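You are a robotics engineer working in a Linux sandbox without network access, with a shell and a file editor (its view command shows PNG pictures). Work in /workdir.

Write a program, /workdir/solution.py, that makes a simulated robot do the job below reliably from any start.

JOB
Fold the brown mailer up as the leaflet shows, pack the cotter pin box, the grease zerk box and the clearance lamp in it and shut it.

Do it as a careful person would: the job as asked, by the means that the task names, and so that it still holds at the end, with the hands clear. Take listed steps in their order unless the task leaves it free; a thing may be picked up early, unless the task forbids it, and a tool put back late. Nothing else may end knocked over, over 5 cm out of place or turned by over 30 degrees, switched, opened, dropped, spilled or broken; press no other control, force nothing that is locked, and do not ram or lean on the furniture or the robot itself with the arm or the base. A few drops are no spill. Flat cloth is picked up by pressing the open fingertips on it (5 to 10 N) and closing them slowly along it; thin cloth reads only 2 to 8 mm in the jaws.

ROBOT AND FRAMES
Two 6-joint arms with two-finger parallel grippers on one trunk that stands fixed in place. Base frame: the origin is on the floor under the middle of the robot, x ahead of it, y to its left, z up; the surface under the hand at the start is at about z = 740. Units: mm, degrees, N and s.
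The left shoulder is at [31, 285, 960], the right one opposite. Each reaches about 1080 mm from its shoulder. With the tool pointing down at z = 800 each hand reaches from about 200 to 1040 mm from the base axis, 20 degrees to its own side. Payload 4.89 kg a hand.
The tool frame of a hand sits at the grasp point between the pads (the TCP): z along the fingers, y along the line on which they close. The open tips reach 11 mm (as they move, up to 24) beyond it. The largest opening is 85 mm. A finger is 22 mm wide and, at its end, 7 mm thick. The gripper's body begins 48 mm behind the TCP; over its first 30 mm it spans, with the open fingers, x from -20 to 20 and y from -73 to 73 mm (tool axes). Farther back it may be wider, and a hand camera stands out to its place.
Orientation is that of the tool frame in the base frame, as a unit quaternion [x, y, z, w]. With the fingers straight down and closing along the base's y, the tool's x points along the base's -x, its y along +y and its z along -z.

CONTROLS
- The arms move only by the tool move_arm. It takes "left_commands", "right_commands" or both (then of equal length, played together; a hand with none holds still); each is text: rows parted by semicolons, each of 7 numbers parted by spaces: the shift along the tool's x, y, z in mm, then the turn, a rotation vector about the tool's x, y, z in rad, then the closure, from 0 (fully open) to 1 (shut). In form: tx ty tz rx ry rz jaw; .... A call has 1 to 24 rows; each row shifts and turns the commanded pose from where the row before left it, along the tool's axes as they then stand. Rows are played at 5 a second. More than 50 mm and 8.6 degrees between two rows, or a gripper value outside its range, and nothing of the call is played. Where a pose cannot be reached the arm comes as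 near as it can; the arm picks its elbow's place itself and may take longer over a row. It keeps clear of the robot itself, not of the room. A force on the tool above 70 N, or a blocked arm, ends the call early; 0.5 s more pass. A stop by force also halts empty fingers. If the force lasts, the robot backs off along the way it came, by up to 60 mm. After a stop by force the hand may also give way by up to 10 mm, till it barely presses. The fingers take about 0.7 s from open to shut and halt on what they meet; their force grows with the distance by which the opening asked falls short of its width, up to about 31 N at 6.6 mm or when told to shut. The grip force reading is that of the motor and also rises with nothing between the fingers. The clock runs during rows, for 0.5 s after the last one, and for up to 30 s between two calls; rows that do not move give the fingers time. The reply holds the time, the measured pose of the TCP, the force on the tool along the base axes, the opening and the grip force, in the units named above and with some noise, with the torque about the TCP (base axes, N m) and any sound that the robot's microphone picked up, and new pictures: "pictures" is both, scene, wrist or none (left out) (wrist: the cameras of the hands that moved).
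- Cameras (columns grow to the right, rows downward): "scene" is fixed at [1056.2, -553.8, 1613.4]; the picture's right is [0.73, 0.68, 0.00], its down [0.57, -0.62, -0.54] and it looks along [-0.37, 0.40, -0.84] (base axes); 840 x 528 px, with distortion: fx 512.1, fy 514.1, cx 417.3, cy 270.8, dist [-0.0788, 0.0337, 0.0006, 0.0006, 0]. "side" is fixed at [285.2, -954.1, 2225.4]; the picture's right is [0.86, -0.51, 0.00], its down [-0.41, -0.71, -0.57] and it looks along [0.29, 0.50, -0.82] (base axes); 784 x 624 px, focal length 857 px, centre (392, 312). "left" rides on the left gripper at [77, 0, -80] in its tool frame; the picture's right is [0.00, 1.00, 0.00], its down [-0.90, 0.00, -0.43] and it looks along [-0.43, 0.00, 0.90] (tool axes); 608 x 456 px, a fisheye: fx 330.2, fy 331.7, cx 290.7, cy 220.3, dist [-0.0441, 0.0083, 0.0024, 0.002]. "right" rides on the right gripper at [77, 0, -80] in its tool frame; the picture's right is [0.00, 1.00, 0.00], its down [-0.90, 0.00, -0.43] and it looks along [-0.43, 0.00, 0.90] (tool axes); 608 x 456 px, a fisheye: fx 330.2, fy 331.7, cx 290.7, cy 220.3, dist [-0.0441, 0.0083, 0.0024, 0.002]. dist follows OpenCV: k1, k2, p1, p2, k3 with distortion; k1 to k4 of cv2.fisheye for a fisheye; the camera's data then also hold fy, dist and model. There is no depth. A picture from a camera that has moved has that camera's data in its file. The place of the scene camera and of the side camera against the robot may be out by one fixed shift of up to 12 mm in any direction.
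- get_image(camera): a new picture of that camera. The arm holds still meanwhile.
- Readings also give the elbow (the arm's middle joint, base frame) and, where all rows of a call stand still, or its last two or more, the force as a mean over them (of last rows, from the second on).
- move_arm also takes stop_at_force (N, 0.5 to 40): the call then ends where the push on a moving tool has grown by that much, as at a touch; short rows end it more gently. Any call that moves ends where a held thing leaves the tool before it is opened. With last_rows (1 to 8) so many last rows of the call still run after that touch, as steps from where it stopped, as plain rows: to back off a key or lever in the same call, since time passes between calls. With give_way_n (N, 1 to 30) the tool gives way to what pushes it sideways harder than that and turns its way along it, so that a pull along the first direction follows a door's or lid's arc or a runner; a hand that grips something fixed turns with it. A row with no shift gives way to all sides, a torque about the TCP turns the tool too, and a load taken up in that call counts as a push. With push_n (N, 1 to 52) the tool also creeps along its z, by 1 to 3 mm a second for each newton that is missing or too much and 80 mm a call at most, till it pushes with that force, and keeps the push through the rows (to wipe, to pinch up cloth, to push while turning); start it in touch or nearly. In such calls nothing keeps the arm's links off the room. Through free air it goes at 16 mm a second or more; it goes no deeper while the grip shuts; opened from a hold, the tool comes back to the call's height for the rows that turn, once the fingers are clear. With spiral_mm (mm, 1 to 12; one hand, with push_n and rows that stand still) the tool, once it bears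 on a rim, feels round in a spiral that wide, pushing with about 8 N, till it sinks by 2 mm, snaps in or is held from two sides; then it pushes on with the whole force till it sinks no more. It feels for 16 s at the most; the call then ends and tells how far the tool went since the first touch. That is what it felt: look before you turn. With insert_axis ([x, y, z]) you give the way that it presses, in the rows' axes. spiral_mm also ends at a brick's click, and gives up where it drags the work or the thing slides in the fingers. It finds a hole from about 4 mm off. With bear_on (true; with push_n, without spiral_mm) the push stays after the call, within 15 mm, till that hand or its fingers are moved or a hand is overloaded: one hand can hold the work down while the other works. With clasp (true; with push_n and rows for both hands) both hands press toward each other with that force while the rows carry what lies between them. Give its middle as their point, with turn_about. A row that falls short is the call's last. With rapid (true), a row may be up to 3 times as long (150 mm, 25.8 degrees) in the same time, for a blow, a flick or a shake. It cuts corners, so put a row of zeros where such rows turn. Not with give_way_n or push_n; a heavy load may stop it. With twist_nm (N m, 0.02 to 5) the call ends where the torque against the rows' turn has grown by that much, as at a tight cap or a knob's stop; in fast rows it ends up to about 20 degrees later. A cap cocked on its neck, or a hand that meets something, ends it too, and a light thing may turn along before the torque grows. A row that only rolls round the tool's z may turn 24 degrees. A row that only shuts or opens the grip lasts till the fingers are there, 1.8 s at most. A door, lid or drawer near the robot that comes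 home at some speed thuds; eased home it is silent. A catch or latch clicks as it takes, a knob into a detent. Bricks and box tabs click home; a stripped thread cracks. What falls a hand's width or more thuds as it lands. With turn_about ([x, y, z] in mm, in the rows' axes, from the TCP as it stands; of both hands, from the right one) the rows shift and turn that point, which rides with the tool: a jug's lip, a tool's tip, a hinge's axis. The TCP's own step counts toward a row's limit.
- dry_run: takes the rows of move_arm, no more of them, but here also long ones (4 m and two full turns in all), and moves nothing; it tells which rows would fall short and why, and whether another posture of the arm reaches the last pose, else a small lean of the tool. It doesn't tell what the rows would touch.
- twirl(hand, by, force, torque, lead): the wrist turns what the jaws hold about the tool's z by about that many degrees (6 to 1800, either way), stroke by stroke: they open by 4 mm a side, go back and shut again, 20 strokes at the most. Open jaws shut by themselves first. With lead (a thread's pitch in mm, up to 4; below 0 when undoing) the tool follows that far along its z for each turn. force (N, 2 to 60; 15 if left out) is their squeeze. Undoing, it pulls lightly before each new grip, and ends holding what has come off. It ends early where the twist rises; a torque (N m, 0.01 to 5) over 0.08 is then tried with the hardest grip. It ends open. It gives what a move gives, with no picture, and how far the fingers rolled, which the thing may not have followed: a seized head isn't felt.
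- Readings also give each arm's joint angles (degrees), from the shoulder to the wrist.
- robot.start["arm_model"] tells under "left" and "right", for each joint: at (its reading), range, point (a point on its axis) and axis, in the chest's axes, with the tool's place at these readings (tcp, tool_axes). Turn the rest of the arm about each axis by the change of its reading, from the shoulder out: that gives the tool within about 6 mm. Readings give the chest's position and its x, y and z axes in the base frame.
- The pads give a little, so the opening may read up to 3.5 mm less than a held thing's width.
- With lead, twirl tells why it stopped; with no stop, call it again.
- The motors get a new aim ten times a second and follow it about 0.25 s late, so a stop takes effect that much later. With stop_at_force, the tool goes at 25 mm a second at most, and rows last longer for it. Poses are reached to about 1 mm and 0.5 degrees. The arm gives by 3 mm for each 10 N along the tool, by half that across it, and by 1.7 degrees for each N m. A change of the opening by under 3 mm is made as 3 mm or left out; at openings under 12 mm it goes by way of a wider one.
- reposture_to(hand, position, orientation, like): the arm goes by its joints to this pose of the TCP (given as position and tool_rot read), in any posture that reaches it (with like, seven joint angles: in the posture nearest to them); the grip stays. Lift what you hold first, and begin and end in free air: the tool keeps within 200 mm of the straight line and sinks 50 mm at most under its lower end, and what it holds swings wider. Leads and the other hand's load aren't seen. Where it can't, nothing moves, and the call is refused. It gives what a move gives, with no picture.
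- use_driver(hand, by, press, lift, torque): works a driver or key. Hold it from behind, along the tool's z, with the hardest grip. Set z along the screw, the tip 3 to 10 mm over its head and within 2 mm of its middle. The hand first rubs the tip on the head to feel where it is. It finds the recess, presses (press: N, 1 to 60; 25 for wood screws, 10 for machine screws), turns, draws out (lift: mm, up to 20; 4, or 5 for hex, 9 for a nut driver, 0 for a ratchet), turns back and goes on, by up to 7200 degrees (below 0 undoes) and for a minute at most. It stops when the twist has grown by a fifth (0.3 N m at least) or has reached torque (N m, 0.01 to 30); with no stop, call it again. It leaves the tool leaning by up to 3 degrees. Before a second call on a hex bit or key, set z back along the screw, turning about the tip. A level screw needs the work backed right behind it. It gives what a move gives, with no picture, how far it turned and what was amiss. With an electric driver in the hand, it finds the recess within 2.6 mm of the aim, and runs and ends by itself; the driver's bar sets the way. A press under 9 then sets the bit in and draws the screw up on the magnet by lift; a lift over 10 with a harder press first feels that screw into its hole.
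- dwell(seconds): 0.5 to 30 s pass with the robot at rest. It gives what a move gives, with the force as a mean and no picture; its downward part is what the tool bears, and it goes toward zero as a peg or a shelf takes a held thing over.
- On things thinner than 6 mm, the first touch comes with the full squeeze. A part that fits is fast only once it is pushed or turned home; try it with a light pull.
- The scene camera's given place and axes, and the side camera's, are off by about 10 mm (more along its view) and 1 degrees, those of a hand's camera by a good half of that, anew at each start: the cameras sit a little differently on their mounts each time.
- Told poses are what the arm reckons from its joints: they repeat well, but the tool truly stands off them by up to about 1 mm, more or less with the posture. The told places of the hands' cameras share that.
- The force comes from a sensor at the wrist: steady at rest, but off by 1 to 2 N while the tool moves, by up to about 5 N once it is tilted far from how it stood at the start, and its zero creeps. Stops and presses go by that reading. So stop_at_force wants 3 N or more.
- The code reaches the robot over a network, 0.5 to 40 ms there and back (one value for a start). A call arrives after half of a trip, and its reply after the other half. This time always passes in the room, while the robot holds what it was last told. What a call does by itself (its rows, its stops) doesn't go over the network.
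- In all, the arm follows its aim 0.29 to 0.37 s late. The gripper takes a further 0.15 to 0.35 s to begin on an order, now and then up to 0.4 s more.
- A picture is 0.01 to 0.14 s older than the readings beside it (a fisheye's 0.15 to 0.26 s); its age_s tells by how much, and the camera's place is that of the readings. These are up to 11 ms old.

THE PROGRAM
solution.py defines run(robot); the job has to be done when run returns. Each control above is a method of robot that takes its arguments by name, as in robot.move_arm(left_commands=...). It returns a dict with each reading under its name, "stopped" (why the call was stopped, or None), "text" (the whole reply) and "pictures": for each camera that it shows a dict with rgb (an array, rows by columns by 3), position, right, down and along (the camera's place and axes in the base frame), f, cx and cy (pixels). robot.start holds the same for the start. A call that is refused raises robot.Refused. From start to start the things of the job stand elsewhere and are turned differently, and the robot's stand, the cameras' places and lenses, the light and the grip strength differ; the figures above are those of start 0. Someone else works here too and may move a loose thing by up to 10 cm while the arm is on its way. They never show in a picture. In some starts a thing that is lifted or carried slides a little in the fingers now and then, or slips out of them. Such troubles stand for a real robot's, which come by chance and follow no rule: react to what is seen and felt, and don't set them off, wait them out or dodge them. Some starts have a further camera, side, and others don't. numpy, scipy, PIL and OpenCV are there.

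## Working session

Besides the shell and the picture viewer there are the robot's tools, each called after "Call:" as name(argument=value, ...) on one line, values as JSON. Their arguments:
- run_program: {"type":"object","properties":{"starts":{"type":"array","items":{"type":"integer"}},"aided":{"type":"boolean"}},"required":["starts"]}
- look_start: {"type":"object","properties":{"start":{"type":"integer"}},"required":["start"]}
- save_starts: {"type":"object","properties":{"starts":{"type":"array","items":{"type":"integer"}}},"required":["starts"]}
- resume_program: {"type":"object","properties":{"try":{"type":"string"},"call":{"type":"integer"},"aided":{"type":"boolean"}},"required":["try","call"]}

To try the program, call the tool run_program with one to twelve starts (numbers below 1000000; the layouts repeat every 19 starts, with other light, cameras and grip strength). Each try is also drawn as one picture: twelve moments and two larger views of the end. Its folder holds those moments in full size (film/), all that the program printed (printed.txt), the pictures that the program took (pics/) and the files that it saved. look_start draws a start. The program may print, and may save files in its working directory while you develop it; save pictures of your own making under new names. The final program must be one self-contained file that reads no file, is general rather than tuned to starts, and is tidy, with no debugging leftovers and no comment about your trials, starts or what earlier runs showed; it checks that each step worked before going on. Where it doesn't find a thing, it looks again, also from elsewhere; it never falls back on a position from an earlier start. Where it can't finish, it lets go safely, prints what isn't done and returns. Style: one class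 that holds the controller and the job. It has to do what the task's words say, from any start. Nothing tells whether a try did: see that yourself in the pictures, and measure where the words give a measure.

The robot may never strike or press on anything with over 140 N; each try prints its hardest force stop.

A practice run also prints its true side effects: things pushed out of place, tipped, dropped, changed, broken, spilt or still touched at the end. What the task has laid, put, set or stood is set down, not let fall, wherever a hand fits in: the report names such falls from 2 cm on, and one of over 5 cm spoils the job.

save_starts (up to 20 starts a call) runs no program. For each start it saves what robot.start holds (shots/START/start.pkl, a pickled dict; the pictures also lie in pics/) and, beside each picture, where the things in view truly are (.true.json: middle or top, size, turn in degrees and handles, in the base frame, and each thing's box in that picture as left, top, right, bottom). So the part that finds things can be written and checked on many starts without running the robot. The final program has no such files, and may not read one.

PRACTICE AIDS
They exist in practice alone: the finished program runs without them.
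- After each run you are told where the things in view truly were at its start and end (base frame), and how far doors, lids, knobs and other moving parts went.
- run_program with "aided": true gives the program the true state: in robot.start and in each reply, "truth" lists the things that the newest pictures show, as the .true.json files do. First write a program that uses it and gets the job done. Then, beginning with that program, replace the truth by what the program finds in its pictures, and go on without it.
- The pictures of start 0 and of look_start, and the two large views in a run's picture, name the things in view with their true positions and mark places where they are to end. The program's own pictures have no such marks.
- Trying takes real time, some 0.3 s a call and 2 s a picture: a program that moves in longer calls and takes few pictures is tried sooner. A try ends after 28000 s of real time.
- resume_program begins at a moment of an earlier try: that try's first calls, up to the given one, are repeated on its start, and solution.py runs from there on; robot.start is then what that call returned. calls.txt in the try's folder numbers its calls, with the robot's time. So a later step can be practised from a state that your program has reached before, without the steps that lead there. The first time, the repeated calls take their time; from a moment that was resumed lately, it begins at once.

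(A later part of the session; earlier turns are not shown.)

View /workdir/v/a.png

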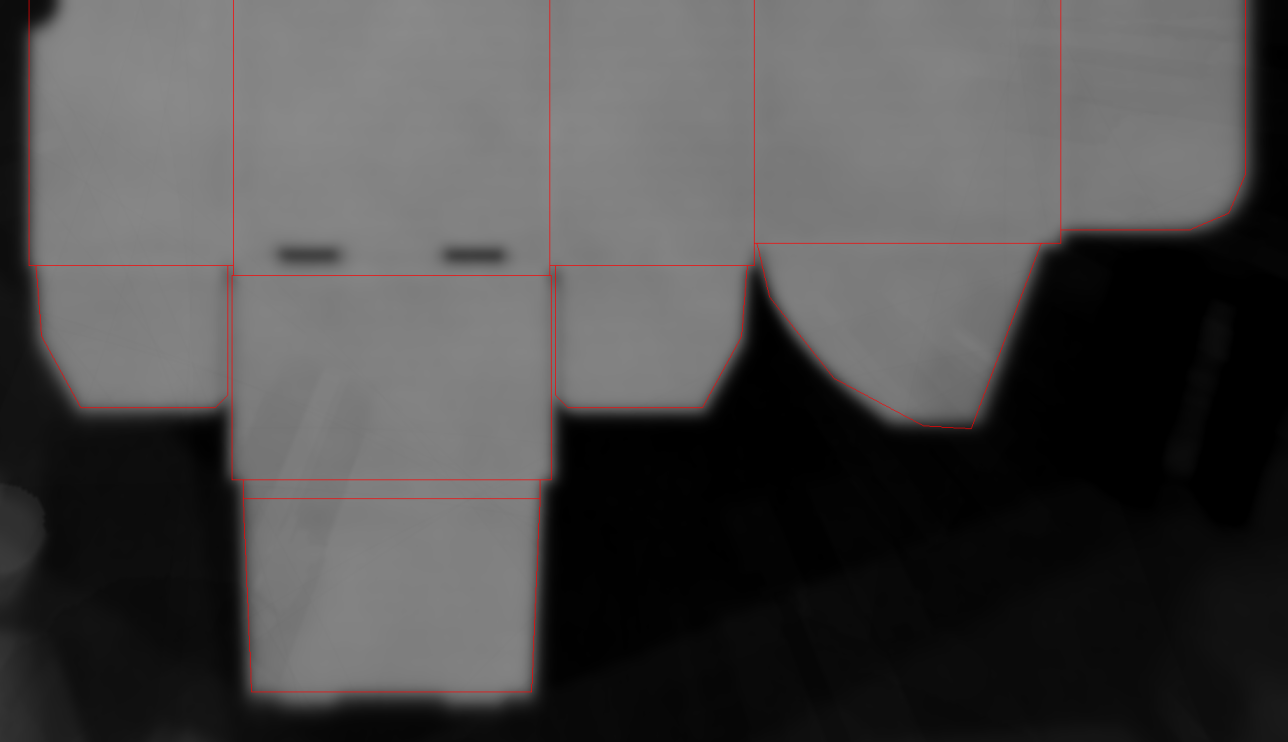

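```bash
cd /workdir; ls; ls src dev; wc -l src/* dev/*.py; cat src/a_geo.py
```

```text
dev
geo.py
last.sh
mk.sh
pics
runs
shots
solution.py
src
start0
v
dev:
arm.py
cam.py
clr.py
lib.py
mont.py
off.py
t1.py
t2.py
t3.py

src:
a_geo.py
b_vis.py
  105 src/a_geo.py
  196 src/b_vis.py
   40 dev/arm.py
   35 dev/cam.py
   81 dev/clr.py
  339 dev/lib.py
   12 dev/mont.py
   15 dev/off.py
   31 dev/t1.py
   30 dev/t2.py
   18 dev/t3.py
  902 total
"""Fold a roll-end mailer from its flat blank, pack three small things in it and shut it.

Mailer frame: origin on the table under the middle of the mailer's floor, u to the robot's
right, v toward the lid, w up. A side s is +1 (right) or -1 (left) and names a hand, too.
"""
import cv2
import numpy as np
from scipy.spatial.transform import Rotation

A = np.array
ramp = np.interp
RIGHT, LEFT = 1, -1
HAND = {RIGHT: 'right', LEFT: 'left'}
TABLE = 740.0
CARD = 3.0
UP = A([0., 0., 1.])
HOME = np.diag([-1., 1., -1.])      # tool pointing down, its camera toward the robot
CAMERA = A([77., 0., -80.])         # hand camera in the tool frame
SHUT_TIP = A([(sx * x, sy * y, z) for x, y, z in ((9, 6, 0), (11, 7, -4), (10, 12, -6))
              for sx in (1, -1) for sy in (1, -1)], float)

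# Things to pack: length, width, height.
THINGS = {'cotter pin box': (75, 48, 17), 'grease zerk box': (70, 44, 17),
          'clearance lamp': (70, 30, 16)}


def both_halves(half):
    return half + [(-u, v) for u, v in reversed(half)]


# Panels of the flat blank: parent, a point of the crease, its axis, outline.
PANELS = {
    'floor': (None, None, None, both_halves([(98.2, -56.5), (98.2, 56.5)])),
    'front': ('floor', (0, -56.5), (-1, 0, 0), both_halves([(94.8, -129.5), (94.8, -56.5)])),
    'back': ('floor', (0, 56.5), (1, 0, 0), both_halves([(94.8, 56.5), (94.8, 129.5)])),
    'lid': ('back', (0, 129.5), (1, 0, 0), both_halves([(86.8, 129.5), (86.8, 239)])),
    'flap': ('lid', (0, 239), (1, 0, 0),
             both_halves([(82, 239), (82, 285), (76, 299), (62, 305)])),
}
EAR = [(94.8, 58.5), (141, 58.5), (145.5, 63), (145.5, 111), (120, 125), (94.8, 127)]
SIDE_PANELS = {
    'front ear': ('front', 94.8, [(u, -v) for u, v in EAR]),
    'back ear': ('back', 94.8, EAR),
    'outer': ('floor', 98.2, [(98.2, -57), (171.3, -57), (171.3, 57), (98.2, 57)]),
    'rim': ('outer', 171.3, [(171.3, -53), (178.1, -53), (178.1, 53), (171.3, 53)]),
    'inner': ('rim', 178.1, [(178.1, -53), (247, -50), (247, 50), (178.1, 53)]),
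    'wing': ('lid', 86.8, [(86.8, 130.5), (106, 135), (135, 158), (152, 190), (153, 207),
                           (86.8, 232)]),
}
PANELS.update({
    (name, s): ((parent, s) if parent in SIDE_PANELS else parent, (s * crease, 0), (0, -s, 0),
                [(s * u, v) for u, v in outline])
    for name, (parent, crease, outline) in SIDE_PANELS.items() for s in HAND})


def sin(deg):
    return np.sin(np.radians(deg))


def cos(deg):
    return np.cos(np.radians(deg))


def unit(v):
    return A(v, float) / np.linalg.norm(v)


def wrap(deg, period=360):
    return (deg + period / 2) % period - period / 2


def turn(axis, deg):
    return cv2.Rodrigues(unit(axis) * np.radians(deg))[0]


def panel_frame(name, folds):
    """Rotation and shift that take a panel from the flat blank to its folded place."""
    parent, point, axis, _ = PANELS[name]
    if parent is None:
        return np.eye(3), np.zeros(3)
    R, t = panel_frame(parent, folds)
    Q, p = turn(axis, folds.get(name, 0)), A([*point, CARD / 2])
    return R @ Q, t + R @ (p - Q @ p)


def outer_face(name, folds, u, v):
    """A point on a panel's printed face, and that face's normal."""
    R, t = panel_frame(name, folds)
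    return t + R @ A([u, v, 0.]), -R[:, 2]


def place(pose):
    """Rotation and origin of a frame that lies on the table at (x, y, yaw)."""
    return turn(UP, pose[2]), A([pose[0], pose[1], TABLE])


def mailer_solids(pose, folds):
    """Each panel as its lower and upper outline, in the base frame."""
    M, origin = place(pose)
    solids = []
    for name, (_, _, _, outline) in PANELS.items():
        R, t = panel_frame(name, folds)
        faces = A([[(u, v, w) for u, v in outline] for w in (0, CARD)])
        solids.append((faces @ R.T + t) @ M.T + origin)
    return solids
```

```bash
cd /workdir; cat src/b_vis.py; cat dev/off.py; cat dev/t3.py
```

```text
def project(shot, points, fix=None):
    """Pixels of base frame points; fix corrects the camera's mount (mm, degrees)."""
    fix = shot['fix'] if fix is None else fix
    axes = shot['axes'] @ cv2.Rodrigues(np.radians(fix[3:]))[0]
    q = (points - shot['position'] - shot['axes'] @ fix[:3]) @ axes
    r = np.hypot(q[..., 0], q[..., 1]) + 1e-9
    t = np.arctan2(r, q[..., 2])
    k = shot['dist']
    g = t * (1 + t ** 2 * (k[0] + t ** 2 * (k[1] + t ** 2 * (k[2] + t ** 2 * k[3])))) / r
    return q[..., :2] * g[..., None] * shot['focal'] + shot['centre']


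def sample(image, pixels, outside=0):
    flat = pixels.reshape(-1, pixels.shape[-2], 2).astype(np.float32)
    out = cv2.remap(image, flat, None, cv2.INTER_LINEAR, borderValue=[outside] * 4)
    return out.reshape(pixels.shape[:-1] + image.shape[2:])


def table_grid(xs, ys, height=0):
    x, y = np.meshgrid(xs, ys, indexing='ij')
    return np.stack([x, y, np.full(x.shape, TABLE + height)], -1)


def make_shot(picture):
    """A hand camera's picture, with its colours as log red/green and log blue/green."""
    rgb = cv2.GaussianBlur(picture['rgb'].astype(np.float32), (0, 0), 0.8)
    log = np.log(rgb + 6)
    return {'position': A(picture['position'], float), 'dist': picture['dist'],
            'axes': np.column_stack([picture[k] for k in ('right', 'down', 'along')]),
            'focal': A([picture['f'], picture['fy']]), 'centre': A([picture['cx'], picture['cy']]),
            'hue': log[..., [0, 2]] - log[..., 1:2], 'light': rgb.max(-1), 'fix': np.zeros(6)}


def table_colour(shot):
    """Hue and brightness of the table: the cooler part of what lies before the robot."""
    pixels = project(shot, table_grid(np.arange(600, 880, 5.), np.arange(-500, 500, 5.)))
    hue, light = sample(shot['hue'], pixels).reshape(-1, 2), sample(shot['light'], pixels).ravel()
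    lit = light > 0.5 * np.median(light[light > 0])
    warmth = hue[:, 0] - hue[:, 1]
    low, high = np.percentile(warmth[lit], (12, 40))
    bare = lit & (warmth >= low) & (warmth <= high)
    return np.median(hue[bare], 0), np.median(light[bare])


def tint(shot, hue, light):
    """Add maps of what each pixel may be, judged against the table's colour."""
    red, blue = np.moveaxis(shot['hue'] - hue, -1, 0)
    seen = shot['light'] > 0.42 * light
    rows, cols = np.indices(seen.shape)
    seen &= np.hypot(rows - shot['centre'][1], cols - shot['centre'][0]) < 345
    seen = cv2.erode(seen.astype(np.uint8), np.ones((3, 3))) > 0
    shot['seen'] = seen.astype(np.float32)
    shot['red'], shot['blue'] = red, blue
    shot['warm'] = np.minimum(red - blue, 1)
    card = (red > 0.12) & (blue < -0.17) & (red - blue > 0.36) & (red - blue < 1.5)
    shot['card'] = (card & seen).astype(np.float32)
    shot['bare'] = ((np.hypot(red, blue) < 0.11) & seen).astype(np.float32)


def rim_points(solids, counts):
    """Points along the outlines of prisms; counts gives their number for each side."""
    out = []
    for solid, count in zip(solids, counts):
        side = np.repeat(np.arange(len(count)), count)
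        part = np.concatenate([(np.arange(n) + 0.5) / n for n in count])[:, None]
        way = np.roll(solid, -1, 1) - solid
        out.append((solid[:, side] + part * way[:, side]).reshape(-1, 3))
    return np.vstack(out)


def silhouette(shot, solids, zoom=3):
    """Mask of the picture that the prisms cover, zoom times finer than the picture."""
    mask = np.zeros(A(shot['seen'].shape) * zoom, np.uint8)
    part = np.arange(8)[:, None] / 8
    for solid in solids:
        ring = solid[:, :, None] + part * (np.roll(solid, -1, 1) - solid)[:, :, None]
        low, top = np.round(((project(shot, ring.reshape(2, -1, 3)) + 0.5) * zoom - 0.5) * 16)
        walls = np.stack([low, np.roll(low, -1, 0), np.roll(top, -1, 0), top], 1)
        for polygon in (low, top, *walls):
            cv2.fillPoly(mask, [polygon.astype(np.int32)], 1, shift=4)
    return mask


def find_edges(shot, solids, counts, reach, key):
    """Match the prisms' silhouette with steps in the map shot[key], up to reach pixels off.

    Returns which rim points were matched, their normals, the matches and how many were tried.
    """
    points = rim_points(solids, counts)
    pixels = project(shot, points)
    ahead = rim_points([s + 0.01 * (np.roll(s, -1, 1) - s) for s in solids], counts)
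    along = project(shot, ahead) - pixels
    normal = along[:, ::-1] * (1, -1) / (np.linalg.norm(along, axis=1, keepdims=True) + 1e-9)
    mask = silhouette(shot, solids).astype(np.float32)

    def covered(offset):
        return sample(mask, (pixels + offset * normal + 0.5) * 3 - 0.5) > 0.5
    normal = normal * np.where(covered(1), -1, 1)[:, None]
    which = np.flatnonzero(covered(-1) & covered(-3) & ~covered(0.7) & ~covered(2) & ~covered(4))
    if len(which) == 0:
        return which, normal[which], pixels[which], 0
    steps = np.arange(-reach - 2, reach + 2.01, 0.5)
    lines = pixels[which, None] + steps[:, None] * normal[which, None]
    seen = sample(shot['seen'], lines) > 0.99
    value = sample(shot[key], lines)
    drop = (value[:, :-4] - value[:, 4:]) * (seen[:, :-4] & seen[:, 4:])
    best = np.argmax((drop * (1 - 0.4 * np.abs(steps[2:-2]) / (reach + 1)))[:, 2:-2], 1) + 2
    near = np.take_along_axis(drop, best[:, None] + np.arange(-2, 3), 1)
    weight = np.maximum(near - 0.5 * near[:, 2:3], 0) + 1e-9
    offset = steps[2:-2][best] + weight @ np.arange(-1, 1.1, 0.5) / weight.sum(1)
    good = near[:, 2] > 0.12
    tried = int(seen[:, len(steps) // 2 - 6:len(steps) // 2 + 7].all(1).sum())
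    which = which[good]
    return which, normal[which], pixels[which] + offset[good, None] * normal[which], tried


def fit_outline(shots, model, start, spread, key='warm', reaches=(14, 8, 4, 2, 2), mounts=()):
    """Fit the numbers of model(numbers), which gives prisms, to its outline in the shots.

    spread tells how far each number may be off. The mounts of the hands named in mounts are
    fitted, too. Returns the numbers, their doubt, and the share of the outline that matches.
    """
    n = len(start)
    prior = np.concatenate([start, [0], np.zeros(6 * len(mounts))])
    spread = np.concatenate([spread, [1], np.tile([5, 5, 5, 0.7, 0.7, 0.7], len(mounts))])
    x = prior.copy()
    counts = [np.ceil(np.linalg.norm(np.roll(s[0], -1, 0) - s[0], axis=1) / 4).astype(int)
              for s in model(start)]

    def misses(x, matches):
        points = rim_points(model(x[:n]), counts)
        fixes = {s: x[n + 1 + 6 * i:n + 7 + 6 * i] for i, s in enumerate(mounts)}
        return np.concatenate([
            ((project(shot, points[which], fixes.get(shot['side'])) - found) * normal).sum(1)
            + x[n] for shot, (which, normal, found, _) in zip(shots, matches)])
    for reach in reaches:
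        matches = [find_edges(shot, model(x[:n]), counts, reach, key) for shot in shots]
        miss = misses(x, matches)
        slope = np.column_stack([misses(x + 0.1 * e, matches) - miss for e in np.eye(len(x))]) * 10
        step = np.zeros(len(x))
        for scale in (reach / 2, reach / 4, reach / 4):
            weight = 0.25 / (1 + ((miss + slope @ step) / scale) ** 2) ** 2
            stiffness = slope.T * weight @ slope + np.diag(spread ** -2.0)
            step = np.linalg.solve(stiffness, (prior - x) / spread ** 2 - slope.T @ (weight * miss))
        x += step
        for shot in shots:
            if shot['side'] in mounts:
                at = n + 1 + 6 * mounts.index(shot['side'])
                shot['fix'][:] = x[at:at + 6]
    tried = sum(match[3] for match in matches)
    share = np.sum(np.abs(miss + slope @ step) < 1.2) / max(tried, 20)
    return x[:n], np.sqrt(np.diag(np.linalg.inv(stiffness)))[:n], share


MAP_STEP = 4.0
MAP_X, MAP_Y = np.arange(250, 1250, MAP_STEP), np.arange(-800, 800, MAP_STEP)


def table_map(shots, key, height=0):
    """Share of the shots that show key at each place of the table; -1 where none sees it."""
    grid = table_grid(MAP_X, MAP_Y, height)
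    pixels = [project(shot, grid) for shot in shots]
    seen = sum(sample(shot['seen'], p) for shot, p in zip(shots, pixels))
    hits = sum(sample(shot[key], p) for shot, p in zip(shots, pixels))
    return np.where(seen > 0.5, hits / np.maximum(seen, 0.5), -1).astype(np.float32)


def footprint(solids, corner=(MAP_X[0], MAP_Y[0]), shape=(len(MAP_X), len(MAP_Y))):
    mask = np.zeros(shape, np.uint8)
    for solid in solids:
        cells = ((solid.reshape(-1, 3)[:, :2] - corner) / MAP_STEP)[:, ::-1]
        cv2.fillConvexPoly(mask, cv2.convexHull(np.round(cells * 16).astype(np.int32)), 1, shift=4)
    return mask


def grow(mask, mm):
    return cv2.distanceTransform((mask == 0).astype(np.uint8), cv2.DIST_L2, 5) * MAP_STEP <= mm


def search_mailer(shots, folds, yaws):
    """Rough (x, y, yaw) of the flat blank, from anywhere on the table."""
    card = table_map(shots, 'card')
    card = np.where(card < 0, 0, 2 * card - 1)
    half = 88
    padded = np.pad(card, half)
    best = (-np.inf, None)
    for yaw in yaws:
        inside = footprint(mailer_solids((0, 0, yaw), folds), (-half * MAP_STEP,) * 2,
                           (2 * half + 1,) * 2)
        template = (2.0 * inside - grow(inside, 24)).astype(np.float32)
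        _, score, _, (j, i) = cv2.minMaxLoc(cv2.matchTemplate(padded, template, cv2.TM_CCORR))
        if score > best[0]:
            best = (score, A([MAP_X[i], MAP_Y[j], yaw]))
    return best[1]
import sys,glob,json,time
exec(open('/workdir/src/a_geo.py').read()+open('/workdir/src/b_vis.py').read())
np.set_printoptions(precision=2,suppress=True,linewidth=200)
def load(f):
    p=json.load(open(f[:-4]+'.json')); p['rgb']=cv2.imread(f)[...,::-1]; s=make_shot(p); s['side']=1 if 'right' in f.split('/')[-1] else -1; s['rgb']=p['rgb']; s['file']=f; return s
def loadrun(d,lo=1,hi=10**6):
    fs=[f for f in sorted(glob.glob(d+'/pics/*.png'),key=lambda f:int(f.split('/')[-1].split('_')[0])) if ('left' in f or 'right' in f) and lo<=int(f.split('/')[-1].split('_')[0])<=hi]
    S=[load(f) for f in fs]; fix={1:np.zeros(6),-1:np.zeros(6)}; col={}
    for s in S:
        if s['side'] not in col: col[s['side']]=table_colour(s)
        tint(s,*col[s['side']]); s['fix']=fix[s['side']]
    return S,fix,col
def overlay(s,solids,z=2):
    im=cv2.resize(np.ascontiguousarray(s['rgb'][...,::-1]),None,fx=z,fy=z,interpolation=cv2.INTER_CUBIC)
    m=silhouette(s,solids,z); im[(m>0)&(cv2.erode(m,np.ones((3,3)))==0)]=(0,0,255); return im
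from off import *
acc=[]
for st in (3,4,8):
    S,fix,col=loadrun(f'/workdir/runs/033_start{st}'); S=S[:10]; t=time.time()
    p=search_mailer(S[:2],{},np.arange(0,360,4)); print(st,col,p,time.time()-t)
    p,d,sh=fit_outline(S[:2]+S[4:],lambda x:mailer_solids(x,{}),p,[30,30,10],reaches=(20,12,8,4,2,2),mounts=(1,-1)); print(p,d,sh,fix,time.time()-t)
    for s in S[:2]+S[4:]:
        q,d,sh=fit_outline([s],lambda x:mailer_solids(x,{}),p,[30,30,10]); print('   ',q-p,round(sh,2),end='')
        M,o=place(p); u,v=np.meshgrid(np.arange(0,265,.25),np.arange(320,-140,-.25))
        for sg in (1,-1):
            px=project(s,np.stack([sg*u,v,np.full(u.shape,2.5)],-1)@M.T+o); w=sample(s['seen'],px)
            if s is not S[0] and s is not S[1]: acc.append((sample(s['warm'],px)*w,w))
    print()
im=sum(a for a,w in acc)/(sum(w for a,w in acc)+1e-6); im=cv2.cvtColor(np.clip(im*330,0,255).astype(np.uint8),cv2.COLOR_GRAY2BGR); np.save('/tmp/acc.npy',im[...,0])
m=(im[...,0]>0.5*np.median(im[...,0][im[...,0]>120])).astype(np.uint8)
c=max(cv2.findContours(m,cv2.RETR_EXTERNAL,cv2.CHAIN_APPROX_NONE)[0],key=len); print([(round(a*.25,1),round(320-b*.25,1)) for a,b in cv2.approxPolyDP(c,2.5,True)[:,0].tolist()])
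for n,(_,_,_,o) in PANELS.items(): cv2.polylines(im,[np.round(A([(u*4,(320-v)*4) for u,v in o])).astype(np.int32)],True,(0,0,255),1)
cv2.imwrite('/workdir/v/a.png',cv2.resize(cv2.rotate(im,cv2.ROTATE_90_CLOCKWISE),None,fx=.7,fy=.7,interpolation=cv2.INTER_AREA))
```

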